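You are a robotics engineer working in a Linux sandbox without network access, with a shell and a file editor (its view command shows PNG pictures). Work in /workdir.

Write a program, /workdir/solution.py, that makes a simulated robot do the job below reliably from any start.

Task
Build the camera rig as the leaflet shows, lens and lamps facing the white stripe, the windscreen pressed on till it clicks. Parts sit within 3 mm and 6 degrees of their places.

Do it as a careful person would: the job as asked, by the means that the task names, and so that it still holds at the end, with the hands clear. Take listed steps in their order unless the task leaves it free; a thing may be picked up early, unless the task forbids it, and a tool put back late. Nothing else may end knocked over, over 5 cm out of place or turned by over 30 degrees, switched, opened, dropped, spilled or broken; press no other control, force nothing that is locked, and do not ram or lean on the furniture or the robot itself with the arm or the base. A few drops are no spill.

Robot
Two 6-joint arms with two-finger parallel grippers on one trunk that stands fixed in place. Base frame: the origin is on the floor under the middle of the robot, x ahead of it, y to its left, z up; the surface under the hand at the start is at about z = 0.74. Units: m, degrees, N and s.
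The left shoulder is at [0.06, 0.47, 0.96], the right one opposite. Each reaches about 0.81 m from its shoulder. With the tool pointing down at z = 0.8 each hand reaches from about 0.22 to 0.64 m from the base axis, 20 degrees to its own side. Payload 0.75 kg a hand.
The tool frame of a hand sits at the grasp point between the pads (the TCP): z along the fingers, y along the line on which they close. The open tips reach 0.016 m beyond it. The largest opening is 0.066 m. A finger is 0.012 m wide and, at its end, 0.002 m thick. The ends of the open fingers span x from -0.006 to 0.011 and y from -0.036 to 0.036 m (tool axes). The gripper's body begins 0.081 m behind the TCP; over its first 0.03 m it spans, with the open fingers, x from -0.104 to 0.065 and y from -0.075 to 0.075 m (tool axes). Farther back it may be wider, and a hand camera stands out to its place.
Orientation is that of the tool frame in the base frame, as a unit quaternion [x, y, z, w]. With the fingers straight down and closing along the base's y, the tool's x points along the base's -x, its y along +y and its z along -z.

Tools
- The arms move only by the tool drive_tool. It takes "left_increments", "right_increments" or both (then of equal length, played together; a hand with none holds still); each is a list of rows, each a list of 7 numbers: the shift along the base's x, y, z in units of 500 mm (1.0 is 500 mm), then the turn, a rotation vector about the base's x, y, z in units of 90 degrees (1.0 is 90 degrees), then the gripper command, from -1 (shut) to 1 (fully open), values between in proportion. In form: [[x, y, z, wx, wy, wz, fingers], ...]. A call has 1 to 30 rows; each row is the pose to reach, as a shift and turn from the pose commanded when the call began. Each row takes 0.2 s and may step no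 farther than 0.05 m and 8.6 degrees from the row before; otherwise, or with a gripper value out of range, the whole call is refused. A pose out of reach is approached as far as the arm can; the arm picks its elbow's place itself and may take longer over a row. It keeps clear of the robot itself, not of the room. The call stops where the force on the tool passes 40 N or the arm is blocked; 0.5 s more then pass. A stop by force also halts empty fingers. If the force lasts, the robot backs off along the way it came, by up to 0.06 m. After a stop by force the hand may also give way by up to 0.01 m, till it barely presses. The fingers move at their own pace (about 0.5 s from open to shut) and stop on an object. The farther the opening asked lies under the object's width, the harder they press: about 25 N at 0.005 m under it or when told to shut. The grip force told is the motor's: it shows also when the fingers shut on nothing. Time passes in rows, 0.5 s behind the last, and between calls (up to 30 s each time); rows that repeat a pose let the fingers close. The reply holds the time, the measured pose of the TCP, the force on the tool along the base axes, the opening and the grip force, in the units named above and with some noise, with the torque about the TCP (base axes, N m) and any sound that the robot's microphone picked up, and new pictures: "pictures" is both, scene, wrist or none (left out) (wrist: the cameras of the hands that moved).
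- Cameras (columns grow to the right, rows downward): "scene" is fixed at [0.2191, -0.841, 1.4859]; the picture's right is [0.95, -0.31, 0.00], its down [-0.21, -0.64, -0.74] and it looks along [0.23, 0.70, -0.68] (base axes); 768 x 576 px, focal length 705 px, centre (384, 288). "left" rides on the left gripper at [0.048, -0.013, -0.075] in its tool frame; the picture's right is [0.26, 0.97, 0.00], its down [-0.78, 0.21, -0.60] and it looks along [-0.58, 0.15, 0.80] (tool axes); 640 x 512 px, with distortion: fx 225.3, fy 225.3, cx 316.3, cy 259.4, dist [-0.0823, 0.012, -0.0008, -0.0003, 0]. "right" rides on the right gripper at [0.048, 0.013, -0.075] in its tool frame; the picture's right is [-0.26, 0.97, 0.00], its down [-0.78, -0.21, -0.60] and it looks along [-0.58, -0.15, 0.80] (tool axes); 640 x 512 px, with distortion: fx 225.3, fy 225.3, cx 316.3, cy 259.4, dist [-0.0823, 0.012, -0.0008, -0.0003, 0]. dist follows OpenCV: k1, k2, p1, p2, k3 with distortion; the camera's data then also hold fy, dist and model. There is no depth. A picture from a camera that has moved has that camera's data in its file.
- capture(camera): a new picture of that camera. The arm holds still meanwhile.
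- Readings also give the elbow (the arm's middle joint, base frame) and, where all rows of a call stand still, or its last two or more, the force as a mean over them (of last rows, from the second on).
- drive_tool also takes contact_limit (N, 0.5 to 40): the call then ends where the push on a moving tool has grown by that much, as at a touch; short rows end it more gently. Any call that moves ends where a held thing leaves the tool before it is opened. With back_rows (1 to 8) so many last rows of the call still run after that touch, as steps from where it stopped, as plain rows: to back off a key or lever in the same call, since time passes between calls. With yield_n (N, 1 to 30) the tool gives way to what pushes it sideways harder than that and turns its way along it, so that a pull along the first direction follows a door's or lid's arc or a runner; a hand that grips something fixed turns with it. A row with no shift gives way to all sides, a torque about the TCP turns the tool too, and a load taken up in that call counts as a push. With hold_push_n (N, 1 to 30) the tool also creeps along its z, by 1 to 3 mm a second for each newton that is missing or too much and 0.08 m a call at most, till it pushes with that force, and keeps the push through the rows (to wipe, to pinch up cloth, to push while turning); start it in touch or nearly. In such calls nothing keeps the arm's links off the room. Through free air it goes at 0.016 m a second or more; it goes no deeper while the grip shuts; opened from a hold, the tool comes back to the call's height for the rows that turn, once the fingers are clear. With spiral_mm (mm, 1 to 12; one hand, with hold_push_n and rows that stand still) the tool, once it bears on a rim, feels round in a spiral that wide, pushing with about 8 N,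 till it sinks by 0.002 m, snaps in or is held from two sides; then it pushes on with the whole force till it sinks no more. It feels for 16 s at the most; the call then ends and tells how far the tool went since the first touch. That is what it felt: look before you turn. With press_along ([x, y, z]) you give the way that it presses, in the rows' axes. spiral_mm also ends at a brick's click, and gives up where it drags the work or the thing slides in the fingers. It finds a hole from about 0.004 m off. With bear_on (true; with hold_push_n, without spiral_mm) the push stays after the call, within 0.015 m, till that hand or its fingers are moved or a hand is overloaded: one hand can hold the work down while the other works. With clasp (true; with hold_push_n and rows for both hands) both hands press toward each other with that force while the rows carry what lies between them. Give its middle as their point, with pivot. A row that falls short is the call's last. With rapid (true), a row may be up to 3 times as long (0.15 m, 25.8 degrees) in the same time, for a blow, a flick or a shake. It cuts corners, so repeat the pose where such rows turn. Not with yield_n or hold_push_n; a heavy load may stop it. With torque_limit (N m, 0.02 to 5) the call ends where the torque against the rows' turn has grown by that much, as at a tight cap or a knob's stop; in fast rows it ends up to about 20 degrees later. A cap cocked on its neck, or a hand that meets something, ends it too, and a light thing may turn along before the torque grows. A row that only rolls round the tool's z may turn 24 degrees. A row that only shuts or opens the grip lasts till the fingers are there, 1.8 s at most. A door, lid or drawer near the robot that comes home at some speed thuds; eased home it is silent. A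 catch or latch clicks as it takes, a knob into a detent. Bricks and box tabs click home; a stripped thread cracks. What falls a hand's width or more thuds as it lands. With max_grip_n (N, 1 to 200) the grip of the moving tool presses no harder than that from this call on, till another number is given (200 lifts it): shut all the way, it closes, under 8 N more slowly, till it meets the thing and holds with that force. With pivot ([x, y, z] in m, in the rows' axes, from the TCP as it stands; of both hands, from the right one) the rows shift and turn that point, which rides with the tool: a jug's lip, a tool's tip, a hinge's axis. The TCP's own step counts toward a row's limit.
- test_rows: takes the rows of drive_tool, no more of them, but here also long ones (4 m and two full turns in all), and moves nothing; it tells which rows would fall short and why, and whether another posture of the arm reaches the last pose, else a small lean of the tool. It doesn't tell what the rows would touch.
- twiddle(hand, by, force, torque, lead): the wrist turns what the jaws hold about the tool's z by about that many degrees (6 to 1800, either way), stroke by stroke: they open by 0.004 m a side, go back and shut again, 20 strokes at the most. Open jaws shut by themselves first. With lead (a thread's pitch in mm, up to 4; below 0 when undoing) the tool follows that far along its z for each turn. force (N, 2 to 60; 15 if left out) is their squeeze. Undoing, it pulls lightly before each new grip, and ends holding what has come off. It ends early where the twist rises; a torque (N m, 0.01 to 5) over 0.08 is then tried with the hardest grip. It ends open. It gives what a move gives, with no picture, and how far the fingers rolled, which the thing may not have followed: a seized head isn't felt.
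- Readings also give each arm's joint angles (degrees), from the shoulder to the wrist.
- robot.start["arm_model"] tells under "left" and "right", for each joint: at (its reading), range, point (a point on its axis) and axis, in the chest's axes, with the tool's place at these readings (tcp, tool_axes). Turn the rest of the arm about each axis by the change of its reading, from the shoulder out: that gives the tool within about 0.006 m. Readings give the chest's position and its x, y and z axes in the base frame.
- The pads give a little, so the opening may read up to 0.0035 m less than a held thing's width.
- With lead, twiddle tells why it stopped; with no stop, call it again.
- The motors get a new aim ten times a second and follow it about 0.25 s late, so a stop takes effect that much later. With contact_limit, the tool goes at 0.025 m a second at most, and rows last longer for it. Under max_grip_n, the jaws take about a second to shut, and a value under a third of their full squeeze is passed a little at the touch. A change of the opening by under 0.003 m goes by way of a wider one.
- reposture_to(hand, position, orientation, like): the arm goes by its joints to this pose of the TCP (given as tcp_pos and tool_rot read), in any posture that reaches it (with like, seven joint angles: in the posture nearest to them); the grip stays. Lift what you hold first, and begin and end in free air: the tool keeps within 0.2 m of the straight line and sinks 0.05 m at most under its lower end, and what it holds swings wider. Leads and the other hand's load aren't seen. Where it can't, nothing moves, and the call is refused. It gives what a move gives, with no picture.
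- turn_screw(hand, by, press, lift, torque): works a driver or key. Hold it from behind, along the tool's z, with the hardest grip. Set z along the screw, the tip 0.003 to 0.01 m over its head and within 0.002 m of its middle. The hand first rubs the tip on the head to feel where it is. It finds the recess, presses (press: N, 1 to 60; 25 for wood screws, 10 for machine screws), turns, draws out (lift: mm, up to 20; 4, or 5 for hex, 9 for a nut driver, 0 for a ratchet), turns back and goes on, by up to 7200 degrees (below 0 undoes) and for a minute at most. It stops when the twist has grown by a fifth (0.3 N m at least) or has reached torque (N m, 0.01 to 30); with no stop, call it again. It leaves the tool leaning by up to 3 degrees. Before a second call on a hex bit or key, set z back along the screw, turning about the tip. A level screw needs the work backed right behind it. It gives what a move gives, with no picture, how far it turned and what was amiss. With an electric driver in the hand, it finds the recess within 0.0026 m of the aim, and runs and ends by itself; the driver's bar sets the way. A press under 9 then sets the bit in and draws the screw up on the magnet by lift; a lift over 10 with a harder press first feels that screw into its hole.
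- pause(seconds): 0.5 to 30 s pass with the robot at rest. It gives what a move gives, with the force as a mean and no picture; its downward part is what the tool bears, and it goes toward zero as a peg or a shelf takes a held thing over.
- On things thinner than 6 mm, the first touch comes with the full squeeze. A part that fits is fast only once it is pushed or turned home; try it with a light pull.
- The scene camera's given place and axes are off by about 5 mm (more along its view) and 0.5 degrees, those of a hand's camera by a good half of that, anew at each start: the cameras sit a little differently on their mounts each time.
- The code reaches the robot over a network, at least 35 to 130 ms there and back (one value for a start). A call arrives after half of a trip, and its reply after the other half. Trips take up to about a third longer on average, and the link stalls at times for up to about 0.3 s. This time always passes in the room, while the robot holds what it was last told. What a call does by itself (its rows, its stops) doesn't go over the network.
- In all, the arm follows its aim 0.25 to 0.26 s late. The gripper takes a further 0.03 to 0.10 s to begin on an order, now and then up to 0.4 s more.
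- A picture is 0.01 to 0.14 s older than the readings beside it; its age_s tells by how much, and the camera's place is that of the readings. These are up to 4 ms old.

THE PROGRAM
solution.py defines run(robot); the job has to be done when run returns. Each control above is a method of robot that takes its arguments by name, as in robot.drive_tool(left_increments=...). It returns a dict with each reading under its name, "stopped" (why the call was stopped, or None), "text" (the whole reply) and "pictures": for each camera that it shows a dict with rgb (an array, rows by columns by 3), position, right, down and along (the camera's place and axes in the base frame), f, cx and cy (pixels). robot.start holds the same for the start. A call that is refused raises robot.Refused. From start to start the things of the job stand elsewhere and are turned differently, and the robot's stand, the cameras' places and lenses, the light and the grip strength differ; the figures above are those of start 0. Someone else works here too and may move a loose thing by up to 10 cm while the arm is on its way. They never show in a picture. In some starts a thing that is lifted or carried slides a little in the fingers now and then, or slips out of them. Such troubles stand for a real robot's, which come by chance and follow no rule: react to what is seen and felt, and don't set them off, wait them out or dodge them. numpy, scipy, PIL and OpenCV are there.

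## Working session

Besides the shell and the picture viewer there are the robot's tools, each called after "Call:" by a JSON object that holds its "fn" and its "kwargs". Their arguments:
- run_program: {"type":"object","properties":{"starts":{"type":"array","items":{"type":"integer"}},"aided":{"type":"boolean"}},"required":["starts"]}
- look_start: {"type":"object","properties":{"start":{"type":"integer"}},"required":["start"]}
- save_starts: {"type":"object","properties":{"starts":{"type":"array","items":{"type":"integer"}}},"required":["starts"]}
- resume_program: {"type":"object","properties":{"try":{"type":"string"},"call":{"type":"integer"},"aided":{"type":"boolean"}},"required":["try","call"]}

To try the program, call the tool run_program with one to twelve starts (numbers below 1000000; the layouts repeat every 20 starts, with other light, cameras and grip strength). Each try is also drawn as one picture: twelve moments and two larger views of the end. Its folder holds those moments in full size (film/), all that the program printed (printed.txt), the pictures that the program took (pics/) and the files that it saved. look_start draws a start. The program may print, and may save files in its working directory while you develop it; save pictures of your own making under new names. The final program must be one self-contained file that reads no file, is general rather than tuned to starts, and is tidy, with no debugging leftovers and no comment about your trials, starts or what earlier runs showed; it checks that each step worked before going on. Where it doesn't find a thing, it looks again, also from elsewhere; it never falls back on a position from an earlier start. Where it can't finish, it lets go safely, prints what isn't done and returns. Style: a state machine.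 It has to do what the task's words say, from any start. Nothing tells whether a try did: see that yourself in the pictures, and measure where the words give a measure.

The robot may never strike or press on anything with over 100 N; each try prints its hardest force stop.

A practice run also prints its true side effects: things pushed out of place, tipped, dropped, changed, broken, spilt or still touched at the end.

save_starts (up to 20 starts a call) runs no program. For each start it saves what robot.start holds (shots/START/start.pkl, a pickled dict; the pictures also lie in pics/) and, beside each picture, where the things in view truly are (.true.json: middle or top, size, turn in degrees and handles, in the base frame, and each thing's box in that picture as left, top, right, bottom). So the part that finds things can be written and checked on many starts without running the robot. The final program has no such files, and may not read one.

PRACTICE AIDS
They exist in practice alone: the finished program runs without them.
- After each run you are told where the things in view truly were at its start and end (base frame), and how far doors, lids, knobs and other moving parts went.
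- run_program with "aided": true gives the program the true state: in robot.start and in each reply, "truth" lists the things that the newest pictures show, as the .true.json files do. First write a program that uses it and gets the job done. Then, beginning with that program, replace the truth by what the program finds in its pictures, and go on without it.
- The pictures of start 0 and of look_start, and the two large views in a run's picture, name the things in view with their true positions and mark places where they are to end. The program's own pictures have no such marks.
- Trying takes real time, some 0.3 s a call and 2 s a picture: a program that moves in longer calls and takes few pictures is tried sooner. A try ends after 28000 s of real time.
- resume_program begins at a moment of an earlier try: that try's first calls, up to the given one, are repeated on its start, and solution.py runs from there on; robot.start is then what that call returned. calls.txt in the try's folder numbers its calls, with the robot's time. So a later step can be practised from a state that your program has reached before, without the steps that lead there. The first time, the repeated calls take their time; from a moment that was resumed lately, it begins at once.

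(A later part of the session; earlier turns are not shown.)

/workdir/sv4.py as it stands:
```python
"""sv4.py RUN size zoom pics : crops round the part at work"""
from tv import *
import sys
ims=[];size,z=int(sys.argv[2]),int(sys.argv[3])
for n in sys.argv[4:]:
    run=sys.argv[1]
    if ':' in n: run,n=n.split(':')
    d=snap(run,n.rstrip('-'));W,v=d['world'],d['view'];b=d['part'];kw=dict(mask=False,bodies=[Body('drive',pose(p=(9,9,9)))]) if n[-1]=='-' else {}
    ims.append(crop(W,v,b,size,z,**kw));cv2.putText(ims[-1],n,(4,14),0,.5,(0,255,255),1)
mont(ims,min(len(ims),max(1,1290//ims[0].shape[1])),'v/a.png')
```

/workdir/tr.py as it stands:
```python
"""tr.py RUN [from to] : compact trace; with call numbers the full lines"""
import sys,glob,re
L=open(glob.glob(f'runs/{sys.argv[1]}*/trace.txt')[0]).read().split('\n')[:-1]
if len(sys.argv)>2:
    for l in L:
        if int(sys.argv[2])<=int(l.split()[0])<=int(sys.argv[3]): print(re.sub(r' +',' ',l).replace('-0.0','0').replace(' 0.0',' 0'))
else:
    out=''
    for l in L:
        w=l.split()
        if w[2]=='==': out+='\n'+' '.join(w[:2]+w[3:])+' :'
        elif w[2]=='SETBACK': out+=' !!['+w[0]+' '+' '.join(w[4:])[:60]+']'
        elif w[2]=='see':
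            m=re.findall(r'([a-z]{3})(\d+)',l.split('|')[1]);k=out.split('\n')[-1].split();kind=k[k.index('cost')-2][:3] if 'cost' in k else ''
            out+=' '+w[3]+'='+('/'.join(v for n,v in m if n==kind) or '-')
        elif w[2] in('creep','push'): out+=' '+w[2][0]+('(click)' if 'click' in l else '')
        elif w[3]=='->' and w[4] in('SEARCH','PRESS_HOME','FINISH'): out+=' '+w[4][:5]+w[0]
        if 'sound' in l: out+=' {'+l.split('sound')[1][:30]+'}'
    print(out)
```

View /workdir/v/a.png

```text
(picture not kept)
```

```bash
cd /workdir; cat src/g_planner*
```

```text
# ---------------------------------------------------------------- the leaflet's steps

@dataclass(frozen=True)
class Step:
    name: str
    kind: str
    host: str           # the step whose part takes this one, or the base
    foot: tuple         # where the part's foot ends on the host, in mm
    depth: float        # how far it slides into or over the host, in mm

    @property
    def seat(self):
        return pose(p=np.array(self.foot) * MM)


def both_sides(kind, host, foot, depth):
    return [Step(f"{side} {kind}", kind, host if host == "base" else f"{side} {host}",
                 (sign * foot[0], *foot[1:]), depth) for side, sign in (("left", -1), ("right", 1))]


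STEPS = [
    Step("riser", "riser", "base", (0, 0, 14), 8),
    Step("remote", "remote", "base", (85, -30, 8), 14),
    Step("camera", "camera", "riser", (0, 0, 26), 10),
    Step("drive", "drive", "camera", (-40, 0, 44), 22),
    Step("camera battery", "battery", "camera", (36, 0, 36), 30),
    Step("holder", "holder", "camera", (-3, 0, 56), 10),
    Step("microphone", "microphone", "holder", (0, 0, 17), 17),
    Step("windscreen", "windscreen", "microphone", (0, 0, 40), 24),
    *both_sides("pole", "base", (135, 0, 6), 16),
    *both_sides("lamp", "pole", (0, 0, 70), 15),
    *both_sides("battery", "lamp", (0, 5, 44), 30),
    *both_sides("filter", "lamp", (0, -11.5, 26), 48)]


# ---------------------------------------------------------------- grasps

FULL_OPENING = 0.066
PAD = np.array([4, 0, 5]) * MM      # middle of what the pads touch, in the tool's axes

# Where the pads may take a part: the axis they close along, its width there, and points (x, y, z, cost), in mm.
GRIPS = {
    "riser": (("y", 38, [(0, 0, 19, 0)]), ("x", 50, [(0, 0, 19, 0)]), ("z", 36, [(0, 0, 18, 4)])),
    "remote": (("x", 28, [(0, 0, 40, 0), (0, 0, 28, 0.5), (0, 0, 12, 4)]), ("y", 14, [(0, 0, 24, 2.5), (0, 0, 10, 4)]),
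               ("z", 56, [(0, 0, 28, 5)])),
    "camera": (("y", 42, [(side * x, 0, z, cost) for side in (1, -1) for x, z, cost in
                          ((36, 53, 1.2), (42, 53, 2.2), (36, 15, 4), (47, 33, 5))]),
               ("x", 50, [(0, -38, 35, 4)]), ("z", 50, [(0, -38, 35, 4)])),
    "drive": (("y", 10, [(0, 0, 34, 0), (0, 0, 12, 3)]), ("x", 22, [(0, 0, 34, 0), (0, 0, 12, 3)]),
              ("z", 44, [(0, 0, 22, 4)])),
    "battery": (("y", 15, [(0, 0, 41, 0), (0, 0, 24, 3), (0, 0, 9, 4)]),
                ("x", 33, [(0, 0, 41, 0), (0, 0, 24, 3), (0, 0, 9, 4)]), ("z", 48, [(0, 0, 24, 4)])),
    "holder": (("y", 28, [(0, 0, 25, 0)]), ("y", 18, [(0, 0, 6, 4)])),
    "microphone": (("y", 20, [(0, 0, 42, 0), (0, 0, 55, 2), (0, 0, 26, 3), (0, 0, 9, 4)]),),
    "windscreen": (("y", 36, [(0, 0, 19, 0)]),),
    "pole": (("y", 16, [(0, 0, 58, 0), (0, 0, 75, 2), (0, 0, 36, 2), (0, 0, 12, 4)]),),
    "lamp": (("y", 36, [(0, 0, 55, 0), (-22, 0, 55, 1.5), (22, 0, 55, 1.5), (-28, 0, 32, 3), (28, 0, 32, 3)]),
             ("x", 31, [(0, 0, 8, 3)]), ("y", 31, [(0, 0, 6, 4)]), ("z", 56, [(-28, 0, 46, 3), (28, 0, 46, 3)])),
    "filter": (("x", 29.5, [(0, 0, 64, 0), (0, 1.2, 63, 1), (0, -1.2, 63, 1)]), ("y", 6, [(0, 0, 65, 0)]),
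               ("y", 3, [(x, 0, z, 4) for x, z in ((-27, 46), (27, 46), (-27, 8), (27, 8), (0, 8))]),
               ("z", 54, [(x, y, 27, 4) for x in (-26, 26) for y in (-1.5, 1.5)]))}
CLOSING = {"x": rot_z(np.pi / 2), "y": np.eye(3), "z": rot_x(np.pi / 2)}
SHALLOW = ((0, 0), (3, 0.3), (6, 0.6), (8, 1.8), (10, 3))   # by how much the pads may stay short, and the cost


@dataclass
class Grasps:
    """Poses of the tool in a part's frame, with the part's width there and a cost."""
    tools: np.ndarray
    widths: np.ndarray
    costs: np.ndarray

    def __getitem__(self, index):
        return Grasps(self.tools[index], self.widths[index], self.costs[index])

    def costing(self, more):
        """Those that stay possible with more costs, the cheapest first."""
        costs = self.costs + more
        return Grasps(self.tools, self.widths, costs)[cheapest_first(costs)]

    def clear_of(self, shape):
        """Those where nothing but the pads meets the part."""
        centres, radii = hand_spheres(self.widths + 4 * MM)
        room = np.min([(box_distance(apply(backed(self.tools, back), centres), shape.boxes) - radii).min(1)
                       for back in (0, 8 * MM, 20 * MM)], 0)
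        return self[(room > 1.5 * MM) & (self.widths < FULL_OPENING - 8 * MM)]

    def skewed(self, axis, angle):
        """The grasps turned off the part's faces to either side; they are good for a short way only."""
        pads = pose(p=apply(self.tools, PAD[None])[:, 0])
        tools = np.concatenate([pads @ pose(turn(axis * side)) @ inv(pads) @ self.tools for side in (angle, -angle)])
        widths = self.widths / np.cos(angle) + 25 * MM * np.tan(angle)
        return Grasps(tools, np.tile(widths, 2), np.tile(self.costs, 2) + angle / (10 * DEG))


def cheapest_first(costs):
    """The indices of the finite costs, in their order."""
    return np.argsort(costs)[:np.isfinite(costs).sum()]


def box_distance(points, boxes):
    return np.min([norm((np.abs(points - box.mean(0)) - (box[1] - box[0]) / 2).clip(0)) for box in boxes], 0)


@functools.lru_cache(None)
def grasps_of(kind):
    rows = []
    for axis, width, points in GRIPS[kind]:
        for lean, flip in itertools.product(range(-180, 180, 10), (0, 180)):
            R = CLOSING[axis] @ aimed(0, lean * DEG) @ rot_z(flip * DEG)
            rows += [(pose(R, np.array(point) * MM - R @ (PAD + short * MM * UP)), width * MM, cost + more)
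                     for *point, cost in points for short, more in SHALLOW]
    return Grasps(*map(np.array, zip(*rows))).clear_of(SHAPES[kind])


def turned_alike(shape, place):
    """All poses that look like the given one."""
    count = shape.symmetry or 24
    return place[..., None, :, :] @ pose(rot_z(np.arange(count) * 2 * np.pi / count))


# ---------------------------------------------------------------- planning

AMPLE = 25 * MM         # clearances beyond this are all alike
STANDOFF = 55 * MM      # from where a grasp is looked at, along the fingers
HOVER = 25 * MM         # from where a seat is looked at, over its mouth
LIFT = 45 * MM
OPEN_BY = 14 * MM       # how much wider than a part the fingers come to it
LET_GO_BY = 7 * MM
STOP_COST = 4.0         # what a stop on the table counts against an awkward grasp
PEDESTAL = np.array([[-0.1, -0.09, -0.13], [0.09, 0.09, 0.05]])


@dataclass
class Way:
    """How a part gets to its seat, or to a stop on the table."""
    cost: float
    hand: str
    tool: np.ndarray
    width: float
    target: np.ndarray
    seats: bool


def first(ways):
    return next(filter(None, ways), None)


def cheapest(ways):
    return min((way for way in ways if way and np.isfinite(way.cost)), key=lambda way: way.cost, default=None)


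def lean_cost(tools):
    lean = np.arccos(-tools[..., 2, 2].clip(-1, 1))
    return np.where(lean < 75 * DEG, (lean / (55 * DEG)) ** 2, np.inf)


def steady_rests(shape):
    """The ways in which a part may be left on the table."""
    size = np.diff(shape.bounds, axis=0)[0]
    extents = [np.abs(rest[:3, :3]) @ size for rest in shape.rests()]
    return [rest for rest, (x, y, z) in zip(shape.rests(), extents) if min(x, y) > 0.15 * z]


def crowding_cost(room, margin):
    return np.where(room < margin, np.inf, 2 * (1 - room / (8 * MM)).clip(0) ** 2)


class Planner:
    """Keeps a margin from the things and from those foreseen; from the table that margin less a grace."""

    def __init__(self, world, foreseen=(), margin=2 * MM, grace=1.5 * MM):
        self.world, self.foreseen, self.margin, self.grace = world, list(foreseen), margin, grace
        self.ground = np.zeros((0, 2))
        self.fixtures = [PLATFORM] + [PEDESTAL + hand.chain.shoulder for hand in world.hands.values()]

    def clearance(self, centres, radii, but=()):
        """For each row of spheres, its distance from the table, the robot's stand and the things."""
        points, radii = centres.reshape(-1, 3), np.broadcast_to(radii, centres.shape[:-1]).ravel()
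        room = np.minimum(points[:, 2] - TABLE_Z + self.grace - radii, AMPLE)
        near = points[:, 0] < 0.25
        room[near] = np.minimum(room[near], box_distance(points[near], self.fixtures) - radii[near])
        for body in self.world.bodies + self.foreseen:
            if body not in but:
                near = norm(points - body.middle()) < radii + body.shape.radius + AMPLE
                distance = box_distance(apply(inv(body.place()), points[near]), body.shape.boxes)
                room[near] = np.minimum(room[near], distance - radii[near])
        return room.reshape(centres.shape[:-1]).min(-1)

    def arm_clearance(self, name, tools, q, openings, but=()):
        centres, radii = hand_spheres(openings)
        elbow, wrist = self.world.hands[name].chain.frames(q)[:2]
        forearm = wrist[:, None] + (elbow - wrist)[:, None] * np.array([[0.15], [0.3], [0.45], [0.6]])
        return self.clearance(np.concatenate([apply(tools, centres), forearm], 1), np.r_[radii, [0.04] * 4], but)

    def posture_cost(self, name, tools):
        """How awkward the poses are for an arm, and their joint readings."""
        hand = self.world.hands[name]
        q = hand.reading_for(tools)
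        leeway = hand.chain.leeway(q)
        stretch = (52 * DEG - q[..., 2]).clip(0) / (16 * DEG)
        cost = (lean_cost(tools) + 1.5 * (1 - leeway / (25 * DEG)).clip(0) ** 2 + stretch ** 2
                + 0.3 * (q[..., 5] / np.pi) ** 2 + 0.3 * (q[..., 3] / (np.pi / 2)) ** 2)
        return np.where(leeway > 0, cost, np.inf), q

    def appraise(self, name, part, place, grasps, open_by, rise):
        """What it costs to take or leave the part at a place, for each grasp and each pose that looks alike."""
        tools = turned_alike(part.shape, place) @ grasps.tools[:, None]
        shape, widths = tools.shape[:2], np.repeat(grasps.widths, tools.shape[1])
        tools = tools.reshape(-1, 4, 4)
        opened = np.minimum(widths + open_by, FULL_OPENING)
        ways = ((tools, opened), (backed(tools, 20 * MM), opened), (backed(tools, STANDOFF), opened),
                (shifted(tools, rise / 2 * UP), widths), (shifted(tools, rise * UP), widths))
        cost, room = self.posture_cost(name, tools)[0], np.full(len(tools), AMPLE)
        for poses, openings in ways:
            for live in in_batches(np.flatnonzero(np.isfinite(cost))):
                posture, q = self.posture_cost(name, poses[live])
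                cost[live] = np.maximum(cost[live], posture)
                live, q = live[np.isfinite(posture)], q[np.isfinite(posture)]
                if len(live):
                    clearance = self.arm_clearance(name, poses[live], q, openings[live], [part])
                    room[live] = np.minimum(room[live], clearance)
            cost[room < self.margin] = np.inf
        return (cost + crowding_cost(room, self.margin)).reshape(shape)

    def at_seat(self, name, part, seat, grasps, step):
        """The cost of seating, which grows where the hand's camera looks along the part or up at it."""
        eye = (grasps.tools @ self.world.cameras[name].T)[:, :3, 3]
        slant = np.arctan2(norm(eye[:, :2]), eye[:, 2])
        blind = 2 * (1 - slant / (22 * DEG)).clip(0) + ((slant - 55 * DEG) / (20 * DEG)).clip(0)
        return self.appraise(name, part, seat, grasps, LET_GO_BY, step.depth * MM + HOVER) + blind[:, None]

    def takeable(self, part, grasps):
        """For each hand, those of the grasps that it can take the part in."""
        starts = {}
        for name in HANDS:
            costs = self.appraise(name, part, part.place(), grasps, OPEN_BY, LIFT)
            alike = turned_alike(part.shape, np.eye(4))[costs.argmin(1)]
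            starts[name] = Grasps(alike @ grasps.tools, grasps.widths, grasps.costs).costing(costs.min(1))
        return starts

    def skewed_starts(self, part):
        """Grasps off the part's faces, the least skewed first."""
        for angle in (8 * DEG, 16 * DEG, 25 * DEG):
            yield self.takeable(part, grasps_of(part.kind).skewed(part.place()[2, :3], angle).clear_of(part.shape))

    def pick(self, part, seat, step):
        """The best way to take up a part, with its further way in view; None if there is none."""
        stops = (self.stop(part, starts, seat, step) for starts in self.skewed_starts(part))
        return self.onward(part, self.takeable(part, grasps_of(part.kind)), seat, step) or first(stops)

    def shift(self, part):
        """A way to let a part that can't be laid down properly tip over on a free spot; None if there is none."""
        spots, crowding = self.free_spots(part)
        if not len(spots):
            return None
        attitude = pose(part.place()[:3, :3], -part.place()[:3, :3] @ part.shape.centre)
        lowest = apply(attitude, box_corners(np.array(part.shape.bounds)))[:, 2].min()
        rng = self.world.rng
        some, rise = rng.integers(len(spots), size=1000), rng.uniform(1 * MM, 25 * MM, 1000)
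        places = pose(rot_z(rng.uniform(0, 2 * np.pi, 1000)), spots[some] + np.outer(rise - lowest, UP)) @ attitude
        options = itertools.chain([self.takeable(part, grasps_of(part.kind))], self.skewed_starts(part))
        options = ({name: grasps[:60] for name, grasps in starts.items() if len(grasps.costs)} for starts in options)
        return first(self.best_stop(part, places, 3 * crowding[some] + 100 * rise, starts, {})
                     for starts in options if starts)

    def rescue(self, part, base):
        """A way to a stop on the table for a part that can't be reached once the rig has grown; else None."""
        step = next(step for step in reversed(STEPS) if step.kind == part.kind)
        places = {"base": base.place()}
        for other in STEPS:
            places[other.name] = places[other.host] @ other.seat
        rig = [Body(other.kind, places[other.name]) for other in STEPS[:STEPS.index(step)]]
        later = Planner(self.world, rig)
        if any(len(grasps.costs) for grasps in later.takeable(part, grasps_of(part.kind)).values()):
            return None
        options = itertools.chain([self.takeable(part, grasps_of(part.kind))], self.skewed_starts(part))
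        return first(later.stop(part, starts, places[step.name], step) for starts in options)

    def onward(self, part, starts, seat, step):
        """The best way for a part in one of the given grasps: to its seat, or else to a stop on the table."""
        ways = []
        for name, grasps in starts.items():
            if len(grasps.costs):
                costs = self.at_seat(name, part, seat, grasps, step) + grasps.costs[:, None]
                g, k = np.unravel_index(costs.argmin(), costs.shape)
                ways.append(Way(costs[g, k], name, grasps.tools[g], grasps.widths[g],
                                turned_alike(part.shape, seat)[k], True))
        least = min((grasps.costs[0] for grasps in starts.values() if len(grasps.costs)), default=np.inf)
        if min((way.cost for way in ways), default=np.inf) > least + STOP_COST + 2:
            ways.append(self.stop(part, starts, seat, step))
        return cheapest(ways)

    def free_spots(self, part):
        """Points of the table with room for the part, within the ground that things have stood on, and a cost."""
        corners = [apply(body.place(), box_corners(np.array(body.shape.bounds)))[:, :2]
                   for body in self.world.bodies if body.kind != "leaflet" and body.parent is None]
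        hull = ConvexHull(np.concatenate([self.ground, *corners]))
        self.ground = hull.points[hull.vertices]
        spots = table_grid(0.27, 0.66, -0.42, 0.43, 0.02).reshape(-1, 3)
        spots = spots[(spots[:, :2] @ hull.equations[:, :2].T + hull.equations[:, 2]).max(1) < -0.015]
        room = np.min([box_distance(apply(inv(body.place()), spots + 15 * MM * UP), [np.array(body.shape.bounds)])
                       for body in self.world.bodies if body is not part], 0)
        room -= norm(np.diff(part.shape.bounds, axis=0)[0, :2]) / 2
        return spots[room > 6 * MM], 2 * (1 - room[room > 6 * MM] / (30 * MM)).clip(0)

    def on_bare_table(self, shape, rest, grasps):
        """What the grasps cost for a part that rests with nothing around it, within easy reach."""
        tools = turned_alike(shape, rest) @ grasps.tools[:, None]
        centres, radii = hand_spheres(grasps.widths + OPEN_BY)
        room = ((centres[:, None] @ tools[..., 2, :3, None])[..., 0] - radii).min(2) + tools[..., 2, 3]
        return (lean_cost(tools) + crowding_cost(room + self.grace, self.margin)).min(1) + 0.5 * (rest[2, 2] < 0.7)

    def suited(self, shape, rest, offers):
        """The least cost for a part that rests in a given way, and each hand's best grasps for that."""
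        least, best = np.inf, {}
        for name, grasps in offers.items():
            costs = grasps.costs + self.on_bare_table(shape, rest, grasps)
            if np.isfinite(costs).any():
                least, best[name] = min(least, costs.min()), grasps[cheapest_first(costs)[:60]]
        return least, best

    def stop(self, part, starts, seat, step):
        """The best way by stops on the table, where the part is taken anew; None if there is none."""
        shape, grasps, (spots, crowding) = part.shape, grasps_of(part.kind), self.free_spots(part)
        if not (len(spots) and any(len(start.costs) for start in starts.values())):
            return None
        rests = steady_rests(shape)
        at_rest = np.array([self.on_bare_table(shape, rest, grasps) for rest in rests])
        to_go = np.array([self.at_seat(name, part, seat, grasps, step).min(1) for name in HANDS])
        for _ in range(2):
            from_rest = (at_rest + grasps.costs + to_go.min(0)).min(1, keepdims=True)
            to_go = np.minimum(to_go, 1.5 * STOP_COST + (at_rest + from_rest).min(0))
        ends = {name: grasps.costing(costs) for name, costs in zip(HANDS, to_go)}
        options = [(rest, *self.suited(shape, rest, starts), *self.suited(shape, rest, ends)) for rest in rests]
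        yaws, best = np.arange(0, 360 / (shape.symmetry or 1), 20) * DEG, None
        for rest, there, arriving, onward, leaving in sorted(options, key=lambda option: option[1] + option[3]):
            if there + onward + STOP_COST + 3 < (best.cost if best else np.inf):
                places = (pose(rot_z(yaws), spots[:, None]) @ rest).reshape(-1, 4, 4)
                some = self.world.rng.permutation(len(places))[:4000 // (shape.symmetry or 12)]
                way = self.best_stop(part, places[some], crowding[some // len(yaws)], arriving, leaving)
                best = cheapest([best, way])
        return best

    def best_stop(self, part, places, crowding, starts, ends):
        def rough(name, grasps):
            _, distinct = np.unique(grasps.tools[:, :3, :3].reshape(-1, 9).round(2), axis=0, return_index=True)
            grasps = grasps[np.sort(distinct)[:12]]
            alike = turned_alike(part.shape, places)
            return np.min([self.posture_cost(name, alike @ tool)[0].min(1) + cost
                           for tool, cost in zip(grasps.tools, grasps.costs)], 0)

        guess = crowding + sum(np.min([rough(*item) for item in side.items()], 0) for side in (starts, ends) if side)
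        ways = []
        for i in cheapest_first(guess)[:60]:
            later = min(((self.appraise(name, part, places[i], grasps, OPEN_BY, LIFT) + grasps.costs[:, None]).min()
                         for name, grasps in ends.items()), default=10 * STOP_COST)
            for name, grasps in starts.items() if np.isfinite(later) else ():
                costs = self.appraise(name, part, places[i], grasps, LET_GO_BY, HOVER) + grasps.costs[:, None]
                g, k = np.unravel_index(costs.argmin(), costs.shape)
                ways.append(Way(costs[g, k] + later + crowding[i] + STOP_COST, name, grasps.tools[g],
                                grasps.widths[g], turned_alike(part.shape, places[i])[k], False))
            if sum(np.isfinite(way.cost) for way in ways) >= 8:
                break
        return cheapest(ways)

    def lookout(self, point, earlier=()):
        """A hand and joint readings from which its camera has a point in view, away from the earlier eyes."""
        turns = np.array([aimed(heading * DEG, tilt * DEG) @ rot_z((heading - spin) * DEG) for heading, tilt, spin in
                          itertools.product(range(-180, 180, 30), (10, 25, 40), range(-90, 91, 45))])
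        tools = np.concatenate([pose(turns, point - turns @ [0, 0, distance]) for distance in (0.14, 0.18, 0.23)])
        offers = []
        for name in HANDS:
            cost, q = self.posture_cost(name, tools)
            live = np.flatnonzero(np.isfinite(cost))
            live = live[self.arm_clearance(name, tools[live], q[live], FULL_OPENING) >= AMPLE] if len(live) else live
            eyes = (tools[live] @ self.world.cameras[name].T)[:, :3, 3]
            cost = cost[live] + 10 * norm(eyes - point) + 0.3 * norm(q[live] - self.world.hands[name].q)
            for eye in earlier:
                cost += 5 * (1 - norm(eyes - eye) / 0.2).clip(0)
            if len(live):
                offers.append((cost.min(), name, q[live[cost.argmin()]]))
        return min(offers, key=lambda offer: offer[0])[1:] if offers else None

    def route(self, name, goal, opening, held=None):
        """Joint waypoints from where the arm is to the goal that keep clear of everything; None if there are none."""
        hand = self.world.hands[name]

        def room(q):
            tools = hand.true_pose(q)
            arm = self.arm_clearance(name, tools, q, opening, [held])
            if held is None:
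                return arm
            corners = np.concatenate([box_corners(box) for box in held.shape.boxes])
            corners = np.r_[corners, (corners[:, None] + corners).reshape(-1, 3)[::3] / 2]
            return np.minimum(arm, self.clearance(apply(tools @ held.T, corners), 0, [held]))

        def raised(q, height):
            up = hand.reading_for(shifted(hand.true_pose(q), height * UP))
            return up if hand.chain.leeway(up) > 0 else q - [0, height / 0.5, 0, 0, 0, 0]

        ends, best = room(np.array([hand.q, goal])), (1 * MM, None)
        for lift_a, lift_b in sorted(itertools.product((0, 0.04, 0.09, 0.15, 0.22), repeat=2), key=sum):
            points = [hand.q] + [raised(hand.q, lift_a)] * (lift_a > 0) + [raised(goal, lift_b)] * (lift_b > 0) + [goal]
            q = resample(hand.chain, points, 0.25)
            tcp = hand.chain.forward(q)[:, :3, 3]
            excused = AMPLE - (ends + 0.3 * norm(tcp[:, None] - tcp[[0, -1]])).min(1)
            least = (room(q) + excused.clip(0)).min()
            if least > best[0]:
                best = least, points[1:]
            if least > 0.75 * AMPLE:
                break
        return best[1]


def resample(chain, points, pace):
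    """Joint vectors along the waypoints, so close that each step is at most `pace` of what a row may take."""
    path = [points[0]]
        fine = np.linspace(a, b, 41)
        T = chain.forward(fine)
        angles = Rotation.from_matrix(T[1:, :3, :3] @ np.swapaxes(T[:-1, :3, :3], 1, 2)).magnitude()
        steps = np.maximum(norm(np.diff(T[:, :3, 3], axis=0)) / 0.05, angles / (8.6 * DEG))
        length = np.r_[0, np.cumsum(np.maximum(steps, np.abs(b - a).max() / 40 / (12 * DEG)) + 1e-9)]
        marks = np.linspace(0, length[-1], int(np.ceil(length[-1] / pace)) + 1)[1:]
        path += list(a + np.outer(np.interp(marks, length, np.linspace(0, 1, 41)), b - a))
```

```bash
cd /workdir; export OMP_NUM_THREADS=1 OPENBLAS_NUM_THREADS=1; python sv4.py 019_start149 130 3 r19 r20 r21 r23 r25 r27; python tr.py 019_start149 69 100 | cut -c1-150
```

```text
69 164 creep 2 tool 0.7 0 -0.2 -0.2 0.1 0.1 | F 0.7 1.5 1.6 w 23.6
69 164 approach -> GRASP
70 165 grip 2 tool 0.6 0.1 0.2 -0.3 0 0 | F 0.5 2.8 4.7 w 8.7
71 167 travel 7 inhand -0.6 0 -0.2 0 0 0 | F -0.2 -0.3 -2.6 w 8.7
71 167 see r17 inhand -0.4 -0.8 0.6 3.1 -1.0 3.9 | dri87
71 167 grasp -> CARRY
73 176 travel 32 miss -1.1 2.5 49.3 0.5 0.2 0.2 | F -0.4 -1.2 0.7 w 8.7
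73 176 see r18 miss -1.0 2.2 49.7 0.8 0.6 -0.6 | cam77 dri90
73 176 carry -> INSERT
74 178 travel 4 miss 2.7 -1.3 26.2 -0.5 -0.8 -0.2 | F 1.6 2.0 1.1 w 8.7
74 178 see r19 miss 2.7 -1.2 26.4 -0.4 0.2 -0.6 | cam80 dri90
75 179 creep 1 miss -0.3 -2.3 27.4 -0.3 0.3 0.3 | F -2.5 -2.6 0.2 w 8.7
75 179 see r20 miss -0.1 -2.2 27.5 -0.2 1.0 0 | cam80 dri91
76 180 creep 1 miss 0 -0.4 25.6 0 0.3 -0.2 | F -2.4 -2.8 1.9 w 8.7
77 181 creep 2 miss -0.6 1.1 20.0 0.1 0.5 -0.3 | F -3.8 -3.0 3.9 w 8.7
78 182 push 1 miss 0.2 0.4 20.1 0.4 0 0.2 | F 0.2 0.4 4.9 w 8.7
79 183 push 2 miss 0.2 0.3 21.2 0.5 -0.1 0.3 | F -3.6 -2.9 -1.4 w 8.7
79 183 see r21 miss -0.1 1.0 21.6 0.3 -1.5 -0.5 | cam81 dri87
80 185 travel 3 miss -1.5 -1.7 26.6 -0.3 0.1 0.2 | F 4.4 3.2 -1.8 w 8.7
80 185 see r22 miss -1.3 -1.4 26.6 -0.2 0.9 -0.3 | cam82 dri89
81 186 creep 2 miss 0 -1.1 26.5 -0.3 0.4 0 | F -1.6 -1.4 1.9 w 8.7
82 187 creep 1 miss 0.3 2.4 24.7 0.3 0.6 -0.2 | F 0.9 0.8 1.3 w 8.7
83 188 creep 2 miss 0 0.4 20.7 -0.3 0.8 -0.3 | F 4.1 3.9 3.0 w 8.7
84 189 creep 2 miss -0.2 0.4 20.6 -0.1 0.8 0 | F -5.3 -4.1 4.5 w 8.7
85 190 push 1 miss 0 0.4 20.2 0.4 0.4 0.1 | F 7.4 7.8 6.0 w 8.7
86 191 push 2 miss -0.3 0.1 22.7 0.5 0.5 0.4 | F 2.7 2.0 0.6 w 8.7
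86 191 see r23 miss -0.5 0.5 22.8 0.4 1.2 -0.3 | cam82 dri88
87 193 travel 3 miss 0.3 0.5 26.9 0.2 0.2 -0.4 | F -6.9 -5.3 -0.9 w 8.7
87 193 see r24 miss 0.4 0.7 27.1 0.2 0.8 -0.8 | cam80 dri91
88 194 creep 2 miss -2.1 1.3 20.1 0.3 0.5 0 | F -7.4 -5.3 3.4 w 8.7
89 195 push 1 miss -0.7 1.1 20.2 0.4 -0.2 0.3 | F -5.5 -3.0 4.4 w 8.7
90 196 push 2 miss -0.2 1.3 21.7 0.5 -0.4 0.4 | F -3.7 -3.0 -1.2 w 8.7
90 196 see r25 miss -0.3 1.1 21.7 0.3 0.2 0 | cam79 dri87
91 198 travel 3 miss -0.8 2.8 30.6 0.5 0.2 0.3 | F 3.6 2.6 -0.9 w 8.7
91 198 see r26 miss -0.7 2.9 30.8 0.7 -0.6 0.1 | cam78 dri88
92 200 creep 3 miss 0.9 -1.6 22.2 -0.5 0.3 -0.1 | F 7.6 8.0 -0.3 w 8.7
93 201 creep 2 miss -0.3 -2.1 21.4 -0.8 0.5 -0.3 | F 1.6 0.9 4.1 w 8.7
94 202 creep 1 miss -0.6 -1.9 21.3 -0.7 0.6 -0.1 | F 0.3 -0.2 4.3 w 8.7
95 203 creep 2 miss -2.9 0.9 19.6 0.3 1.3 0.2 | F 5.1 4.2 9.4 w 8.7
96 204 push 1 miss -2.6 0.7 19.4 0.1 1.1 -0.2 | F -0.6 0.8 9.6 w 8.7
97 205 slide 2 miss -2.9 0.6 19.3 0.1 1.1 -0.3 | F -1.0 -0.8 9.8 w 8.7
98 206 push 1 miss -2.7 0.2 19.3 0.1 0.9 -0.4 | F 5.7 4.6 9.4 w 8.7
99 207 push 2 miss -2.4 0.2 19.5 -0.2 1.1 -0.8 | F 4.3 2.0 1.4 w 8.7
99 207 see r27 miss -0.3 0.5 20.2 -0.1 2.6 -1.1 | cam81 dri77
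100 209 travel 3 miss 0.8 -0.1 22.1 -0.2 -0.4 -0.3 | F -3.7 -3.7 0.5 w 8.7
100 209 see r28 miss -0.5 0.1 22.3 -0.3 -0.5 -0.2 | cam78 dri84
```

View /workdir/v/a.png

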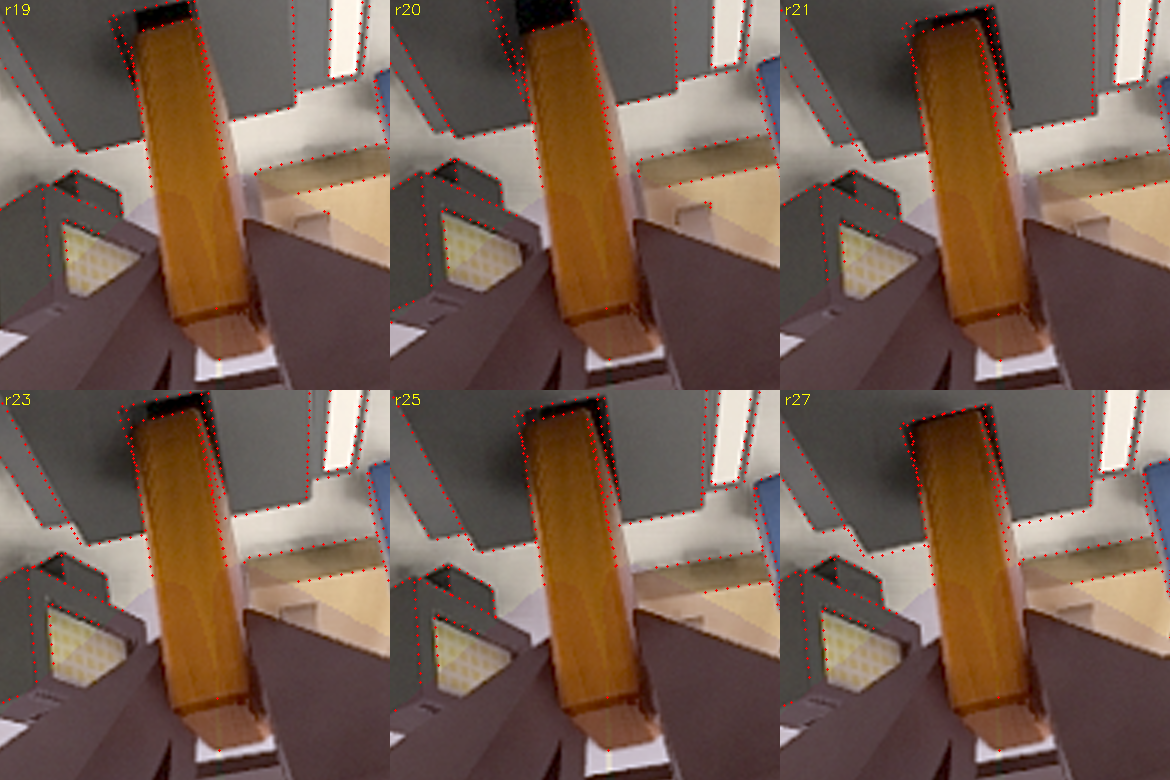

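```bash
cd /workdir; cat src/b_shapes*
```

```text
# ---------------------------------------------------------------- models of the things (mm)

def rect(width, depth, z, x=0.0, y=0.0):
    return np.array([[x + i * width / 2, y + j * depth / 2, z] for i, j in ((-1, -1), (1, -1), (1, 1), (-1, 1))])


def ring(radius, z, x=0.0, y=0.0, corners=20):
    angles = np.arange(corners) * 2 * np.pi / corners
    return np.c_[x + radius * np.cos(angles), y + radius * np.sin(angles), np.full(corners, z)]


def upright(points):
    """A flat outline stood up to face along y."""
    return points[:, [0, 2, 1]]


def box_corners(box):
    return np.array(list(itertools.product(*box.T)))


def evenly(weights, count):
    """So many indices, spread in proportion to the weights."""
    return np.searchsorted(np.cumsum(weights), (np.arange(count) + 0.5) / count * weights.sum())


class Shape:
    """A thing made of convex solids and pockets. Its foot is at z = 0 and its front faces -y."""

    def __init__(self, symmetry=1):
        self.symmetry = symmetry        # turns about z that leave it the same; 0 for a round thing
        self.edges = np.zeros((0, 2, 3))
        self.ridges, self.facings = np.zeros((0, 4, 3)), np.zeros((0, 2, 3))    # edges between two faces
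        self.solids, self.tubes, self.boxes, self.decals = [], [], [], []
        self.spots, self.tones = np.zeros((0, 3)), np.zeros(0, int)
        self.lettering = np.zeros((0, 3))       # points just under printed letters
        self.templates = {}

    def lines(self, starts, ends):
        self.edges = np.r_[self.edges, np.stack([starts, ends], 1) * MM]
        return self

    def outline(self, points):
        return self.lines(points, np.roll(points, -1, 0))

    def ridge(self, core, faces, rounding):
        """An edge between two faces, rounded about a core line."""
        self.ridges = np.r_[self.ridges, [np.r_[core, np.multiply(faces, rounding)] * MM]]
        self.facings = np.r_[self.facings, [faces]]

    def solid(self, points, sign=1):
        self.solids.append((np.unique(ConvexHull(points * MM).equations.round(7), axis=0), sign))
        if sign > 0:
            self.boxes.append(np.array([points.min(0), points.max(0)]) * MM)
        return self

    def spot(self, points, tone):
        self.spots = np.r_[self.spots, np.reshape(points, (-1, 3)) * MM]
        self.tones = np.r_[self.tones, np.full(len(self.spots) - len(self.tones), TONES.index(tone))]
        return self

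    def patch(self, corners, tone, margin=0.0):
        """Colour samples on a quadrilateral; they replace those that lay there."""
        if margin:
            inside = ((self.spots > (corners.min(0) - margin) * MM) & (self.spots < (corners.max(0) + margin) * MM))
            self.spots, self.tones = self.spots[~inside.all(1)], self.tones[~inside.all(1)]
        if tone:
            sides = corners[[1, 3]] - corners[0]
            a, b = ((np.arange(n) + 0.5) / n for n in np.ceil(np.sqrt(norm(sides)) / 1.8).astype(int))
            self.spot(corners[0] + a[:, None, None] * sides[0] + b[:, None] * sides[1], tone)
        return self

    def decal(self, corners, tone, steepness=0.0):
        """A patch on a top face; its edges count where the sight line is at least so steep."""
        self.decals.append((np.stack([corners, np.roll(corners, -1, 0)], 1) * MM, steepness))
        return self.patch(corners, tone, 2.5)

    def box(self, width, depth, z0, z1, tone, rounding=0.0, x=0.0, y=0.0):
        """A box whose edges are rounded with a radius."""
        low, high = rect(width, depth, z0, x, y), rect(width, depth, z1, x, y)
        for face in [low, high] + [np.array([low[i], low[i - 1], high[i - 1], high[i]]) for i in range(4)]:
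            self.patch(face, tone)
        middle, half = (low[0] + high[2]) / 2, (high[2] - low[0]) / 2
        self.solid(middle + box_corners(np.outer([-1, 1], half - 0.3 * rounding)))
        self.boxes[-1] = np.array([low[0], high[2]]) * MM
        for axis, *signs in itertools.product(range(3), (-1, 1), (-1, 1)):
            along, *faces = np.roll(np.eye(3), -axis, 0) * np.c_[[1, *signs]]
            self.ridge(middle + (np.outer([-1, 1], along) + sum(faces)) * (half - rounding), faces, rounding)
        return self

    def pocket(self, width, depth, floor, top, x=0.0, y=0.0, chamfer=1.0, tone=None):
        throat = rect(width, depth, top - chamfer, x, y)
        mouth = rect(width + 2 * chamfer, depth + 2 * chamfer, top, x, y)
        self.solid(np.r_[rect(width, depth, floor, x, y), throat], -1).outline(throat)
        if chamfer:
            self.solid(np.r_[throat, mouth], -1).outline(mouth)
        return self.patch(mouth, tone, 1.0)

    def tube(self, low, high, tone, roundings=(0, 0)):
        """A cylinder or cone between two rings, whose ends may be rounded."""
        ends, hull = [], []
        for rim, other, rounding in zip((low, high), (high, low), roundings):
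            outward, radial = unit(rim.mean(0) - other.mean(0)), unit(rim - rim.mean(0))
            core = rim - rounding * (outward + radial)
            for i in range(len(rim)):
                self.ridge(core[[i - 1, i]], [unit(radial[i - 1] + radial[i]), outward], rounding)
            ends.append(((rim.mean(0) - rounding * outward) * MM, norm(rim[0] - rim.mean(0)) * MM))
            hull += [core + rounding * outward, core + rounding * radial]
            self.spot((rim[::5] + rim.mean(0)) / 2, tone)
        self.tubes.append(ends)
        return self.spot([low[::2] * t + high[::2] * (1 - t) for t in (0.25, 0.5, 0.75)], tone).solid(np.vstack(hull))

    @property
    def bounds(self):
        boxes = np.array(self.boxes)
        return boxes[:, 0].min(0), boxes[:, 1].max(0)

    @property
    def centre(self):
        return np.mean(self.bounds, 0)

    @property
    def radius(self):
        low, high = self.bounds
        return norm(high - low) / 2

    def edges_from(self, eye):
        """The edges as seen from the eye, and how well each is placed; on round surfaces they shift with the view."""
        facing = (self.facings * (eye - self.ridges[:, :1])).sum(2)
        crease = (facing > 0).all(1, keepdims=True)
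        out = (unit(np.where(crease, 1, np.abs(facing[:, ::-1])))[..., None] * self.ridges[:, 2:]).sum(1)
        edges = [self.ridges[:, :2] + out[:, None], self.edges]
        edges += [rim for rim, steepness in self.decals if unit(eye - rim.mean((0, 1)))[2] > steepness]
        for (a, radius_a), (b, radius_b) in self.tubes:
            axis = unit(b - a)
            radial = (eye - a) - axis * ((eye - a) @ axis)
            cosine = min(radius_a / max(norm(radial), 1e-9), 0.99)
            for side in (1, -1):
                n = unit(radial) * cosine + side * np.cross(axis, unit(radial)) * np.sqrt(1 - cosine ** 2)
                edges.append([[a + n * radius_a, b + n * radius_b]])
        edges = np.concatenate(edges)
        trust = (facing > 0).any(1) / (1 + crease[:, 0] * (norm(out) / MM) ** 2)
        return edges, np.r_[trust, np.ones(len(edges) - len(trust))]

    def hides(self, eye, points, depth=0.5 * MM):
        """Whether the sight lines to the points run through the thing."""
        rays, through = points - eye, np.zeros(len(points))
        for planes, sign in self.solids:
            slope = rays @ planes[:, :3].T
            slope[np.abs(slope) < 1e-12] = 1e-12
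            t = -(planes[:, :3] @ eye + planes[:, 3]) / slope
            enter, leave = np.where(slope < 0, t, 0).max(1), np.where(slope > 0, t, 1).min(1)
            through += sign * (leave.clip(None, 1) - enter.clip(0)).clip(0)
        return through * norm(rays) > depth

    def rests(self):
        """The ways it can lie on a flat surface, with its middle over the origin; upright comes first."""
        sides = [rot_z(k * np.pi / 2) for k in range(4 // (self.symmetry or 4))]
        turns = [np.eye(3), *(rot_x(np.pi / 2) @ side for side in sides), rot_x(np.pi)]
        corners = box_corners(np.array(self.bounds) * [[1, 1, 0], [1, 1, 1]])
        return [pose(R, -np.r_[(R @ self.boxes[0].mean(0))[:2], (corners @ R[2]).min()]) for R in turns]

    def template(self, heading, height):
        """A fixed number of edge samples and colour spots, as seen from a direction (in steps of 15 degrees)."""
        if (heading, height) not in self.templates:
            direction = rot_z(heading * 15 * DEG) @ rot_y(-height * 15 * DEG) @ [1, 0, 0]
            distance = 0.3 + 2 * self.radius
            eye = self.centre + distance * direction
            points, along, weights = self.edge_samples(eye, self.radius / distance / 10)
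            some = evenly(np.sqrt(weights), 60)
            shown = ~self.hides(eye, self.spots, 1.2 * MM) + 1e-9
            spots = evenly(shown / np.sqrt(np.bincount(self.tones, shown)[self.tones]), 24)
            self.templates[heading, height] = np.r_[points[some], self.spots[spots]], along[some], self.tones[spots]
        return self.templates[heading, height]

    def edge_samples(self, eye, spacing):
        """Visible points on the edges, an angle `spacing` apart, with the edges' directions and weights."""
        edges, trust = self.edges_from(eye)
        along = edges[:, 1] - edges[:, 0]
        counts = np.ceil(norm(along) / norm(edges.mean(1) - eye) / spacing).astype(int).clip(1, 70) * (trust > 0)
        which = np.repeat(np.arange(len(edges)), counts)
        t = (np.arange(len(which)) - np.repeat(np.cumsum(counts) - counts, counts) + 0.5) / counts[which]
        points, along = edges[which, 0] + along[which] * t[:, None], unit(along)[which]
        keep = ~self.hides(eye, points) & (norm(np.cross(along, unit(points - eye))) > 0.2)
        return points[keep], along[keep], (trust / (1 + counts / 6))[which[keep]]


# Colours against the table's, as ranges of three logarithms: brightness, red over blue, green over both.
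TONE_RANGES = {
    "dark": ((-9, -0.7), (-0.22, 0.15), (-0.08, 0.08)), "grey": ((-1.3, -0.2), (-0.2, -0.025), (-0.05, 0.05)),
    "white": ((-0.45, 9), (-0.2, 0.12), (-0.06, 0.06)), "pale": ((-0.8, 9), (-0.15, 0.55), (-0.06, 0.1)),
    "red": ((-9, 0), (0.15, 9), (-9, -0.11)), "blue": ((-9, 0), (-9, -0.22), (-0.3, 0.02)),
    "green": ((-9, 0), (-0.6, 0.2), (0.18, 9)), "amber": ((-9, 0.3), (0.75, 9), (0.06, 9)),
    "orange": ((-9, 0), (0.75, 9), (-0.05, 9)), "wood": ((-1.3, 0.1), (0.25, 0.75), (0, 0.13)),
    "glass": ((-1.25, 0), (0.08, 0.55), (0, 0.2))}
TONES = tuple(TONE_RANGES)


def rack(side):
    shape = Shape().box(170, 130, 0, 18, "wood")
    shape.pocket(19, 19, 6, 18, 50 * side, 40, 0).pocket(70, 5, 6, 18, -40 * side, 40, 0)
    if side > 0:
        shape.outline(ring(11, 18, 60, -30.5))
        return shape.pocket(35, 17.5, 6, 18, 5, -30.5, 0).pocket(35, 17.5, 6, 18, -55, -30.5, 0)
    shape.pocket(24, 12, 6, 18, -58.5, -30.5, 0)
    return shape.pocket(30, 17, 6, 18, 0, -30.5, 0).pocket(35, 17, 6, 18, 58, -30.5, 0)


def on_leaflet(points):
    """A flat outline laid on the leaning leaflet."""
    return points @ rot_x(60.3 * DEG).T - [0, 96, 0]


def make_shapes():
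    base = Shape().box(340, 119.5, 0, 22, "dark", 0.7).decal(rect(331, 10.3, 22.1, 0, -52), "white")
    base.pocket(51, 39, 14, 22).pocket(28.8, 14.8, 8, 22, 85, -30)
    base.pocket(16.5, 16.5, 6, 22, -135).pocket(16.5, 16.5, 6, 22, 135)

    camera = Shape().box(118, 41.6, 0, 66, "dark", 0.4)
    camera.tube(upright(ring(24.5, -20.8, 0, 35)), upright(ring(24.5, -50.9, 0, 35)), "dark", (0, 2.6))
    camera.boxes[1:] = [np.array([[-a, -51, 35 - b], [a, -21, 35 + b]]) * MM
                        for a, b in ((27, 12), (24, 19.5), (19.5, 24), (12, 27))]
    camera.pocket(33.8, 15.8, 36, 66, 36).pocket(18.8, 18.8, 56, 66, -3).pocket(22.8, 10.8, 44, 66, -40)

    lamp = Shape().box(80, 36, 18, 74, "dark", 1.0).box(31, 30.6, 0, 18.7, "dark")
    lamp.pocket(33.8, 15.8, 44, 74, 0, 5).pocket(68.8, 3.8, 26, 74, 0, -11.5)
    window = upright(rect(59, 35, -18.05, 0, 49.7))
    lamp.outline(window).patch(window, "glass", 1.0)

    holder = Shape(4).box(28, 28, 13, 34, "grey", 0.2).box(18, 18, 0, 14, "grey", 1.4)
    holder.outline(ring(10.4, 33)).solid(np.r_[ring(10.4, 17), ring(11.4, 34)], -1).patch(rect(18, 18, 34), None, 2.0)

    remote = Shape(2).box(28, 14, 0, 56, "white", 3.2)
    for y in (-7.3, 7.3):
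        remote.outline(upright(ring(6.8, y, 0, 42, 12))).patch(upright(rect(14, 14, y, 0, 42)), None, 2.0)
        remote.patch(upright(rect(9, 9, y, 0, 42)), "red")

    battery = Shape(2).box(33, 15, 0, 48, "blue", 1.7).decal(rect(24.3, 8.2, 47.8), "white", 0.45)
    battery.lettering = np.array(list(itertools.product(np.linspace(-11, 11, 12), (-6.72, 6.72), (36, 38.5, 41)))) * MM

    sheet, drawing = on_leaflet(rect(420, 300, 0, 0, 154.5)), on_leaflet(rect(143, 50, 0, 118.5, 48))
    leaflet = Shape().outline(sheet).outline(drawing).solid(on_leaflet(np.r_[rect(410, 290, 0, 0, 154.5),
                                                                             rect(410, 290, -2, 0, 154.5)]))
    leaflet.boxes = [np.array([[-210, z * 0.57 - 96, z], [210, 96, z + 22]]) * MM for z in range(0, 265, 22)]
    plan = Shape().outline(drawing).patch(drawing, "dark").patch(on_leaflet(rect(143, 8, 0, 118.5, 16)), "white")
    plan.patch(on_leaflet(rect(143, 8, 0, 118.5, 80)), "white").boxes.append(drawing[::2] * MM)

    return {
        "leaflet": leaflet, "plan": plan, "base": base, "left rack": rack(1), "right rack": rack(-1),
        "camera": camera, "lamp": lamp, "holder": holder, "remote": remote, "battery": battery,
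        "riser": Shape(2).box(50, 38, 0, 26.3, "red", 1.2).patch(rect(30, 18, 26), None, 2.0)
                         .box(29.6, 17.7, 26, 36, "pale"),
        "drive": Shape(2).box(22, 10, 0, 44, "orange", 1.5),
        "microphone": Shape(0).tube(ring(10, 0), ring(10, 44.8), "pale")
                              .tube(ring(10, 44.8), ring(10, 64), "dark", (0, 4.2)),
        "windscreen": Shape(0).tube(ring(18, 0), ring(18, 33), "green").tube(ring(18, 33), ring(11, 40), "green"),
        "pole": Shape(4).box(16.1, 16.1, 0, 85, "pale", 1.6),
        "filter": Shape(2).box(68, 3, 0, 54, "amber").box(30, 6, 54, 70, "amber", 1.0),
    }


SHAPES = make_shapes()

# What stands in the racks: kind and the place of its foot.
RACK_STOCK = {"left rack": (("pole", (50, 40, 6)), ("filter", (-40, 40, 6))),
              "right rack": (("pole", (-50, 40, 6)), ("filter", (40, 40, 6)), ("drive", (-58.5, -30.5, 6)))}
STOCK = {"base": 1, "left rack": 1, "right rack": 1, "leaflet": 1, "camera": 1, "lamp": 2, "riser": 1, "windscreen": 1,
         "battery": 3, "holder": 1, "microphone": 1, "remote": 1, "pole": 2, "filter": 2, "drive": 1}

# A finger in the tool's axes with its pad at y = 0: two convex hulls, and its sharp edges.
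FINGER_HULLS = (
    np.array([[-1, -0.3, 17], [12, -0.3, 17], [-1, 2.5, 17], [12, 2.5, 17],
              [-22, 5, -40], [23, 3, -42], [-22, 12, -40], [-13, 24, -42], [19, 24, -42]]) * MM,
    np.array([[-22, 5, -40], [23, 3, -42], [28, 4, -48], [30, 5, -57], [22, 6, -75], [-22, 6, -62], [-19, 6, -75],
              [23, 24, -42], [28, 25, -48], [30, 26, -57], [20, 33, -75], [-15, 33, -75]]) * MM)
FINGER_EDGES = np.array([[[10.9, 0.55, 16.4], [1.45, 0.28, 15.75]], [[-1.13, 0.14, 15.55], [-20.7, 5.52, -38.8]],
                         [[9.29, 1.24, 13.9], [16.2, 15.7, -20.0]]])


def sphere_grid(xs, ys, zs, radius):
    return [(x, y, z, radius) for x in xs for y in ys for z in zs]


# Spheres (x, y, z, radius) that fill a finger, and the rest of the hand.
FINGER_SPHERES = np.array(
    sphere_grid((2, 6, 10), (1.2,), (15,), 1.2) + sphere_grid((0, 5, 10), (2.7,), (9,), 2.5)
    + sphere_grid((-2, 4, 10), (5,), (1,), 3.7) + sphere_grid((-5, 3, 10), (7.5,), (-9,), 5)
    + sphere_grid((-8, 1, 10), (10.5,), (-22,), 7.5) + sphere_grid((-11, 1, 13), (15,), (-39,), 10)
    + sphere_grid((-8, 16), (19,), (-60,), 14)) * MM
HAND_SPHERES = np.array(
    sphere_grid((-20, 20), (-55, -28, 0, 28, 55), (-100,), 21) + sphere_grid((-85, -55), (-15, 15), (-102, -132), 21)
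    + sphere_grid((48,), (-12, 12), (-92,), 19) + sphere_grid((0,), (-35, 35), (-130,), 38)
    + sphere_grid((0,), (0,), (-165, -205), 42)) * MM
PLATFORM = np.array([[-0.25, -0.61, 0.78], [0.18, 0.61, 0.835]])        # the plate that the arms stand on
BOTH_FINGERS = np.array([[1, 1, 1], [1, -1, 1]])


def on_fingers(points, opening):
    """Points of the finger model on both fingers, in the tool's axes."""
    return np.stack([(points + [0, opening / 2, 0]) * side for side in BOTH_FINGERS])


def hand_spheres(openings):
    """Centres and radii of the spheres of a whole hand, for one opening or several; the body has a margin."""
    spheres = np.r_[FINGER_SPHERES, FINGER_SPHERES * [1, -1, 1, 1], HAND_SPHERES + [0, 0, 0, 4 * MM]]
    side = np.repeat([1, -1, 0], [len(FINGER_SPHERES), len(FINGER_SPHERES), len(HAND_SPHERES)])
    return spheres[:, :3] + np.multiply.outer(openings, np.outer(side, [0, 0.5, 0])), spheres[:, 3]
```

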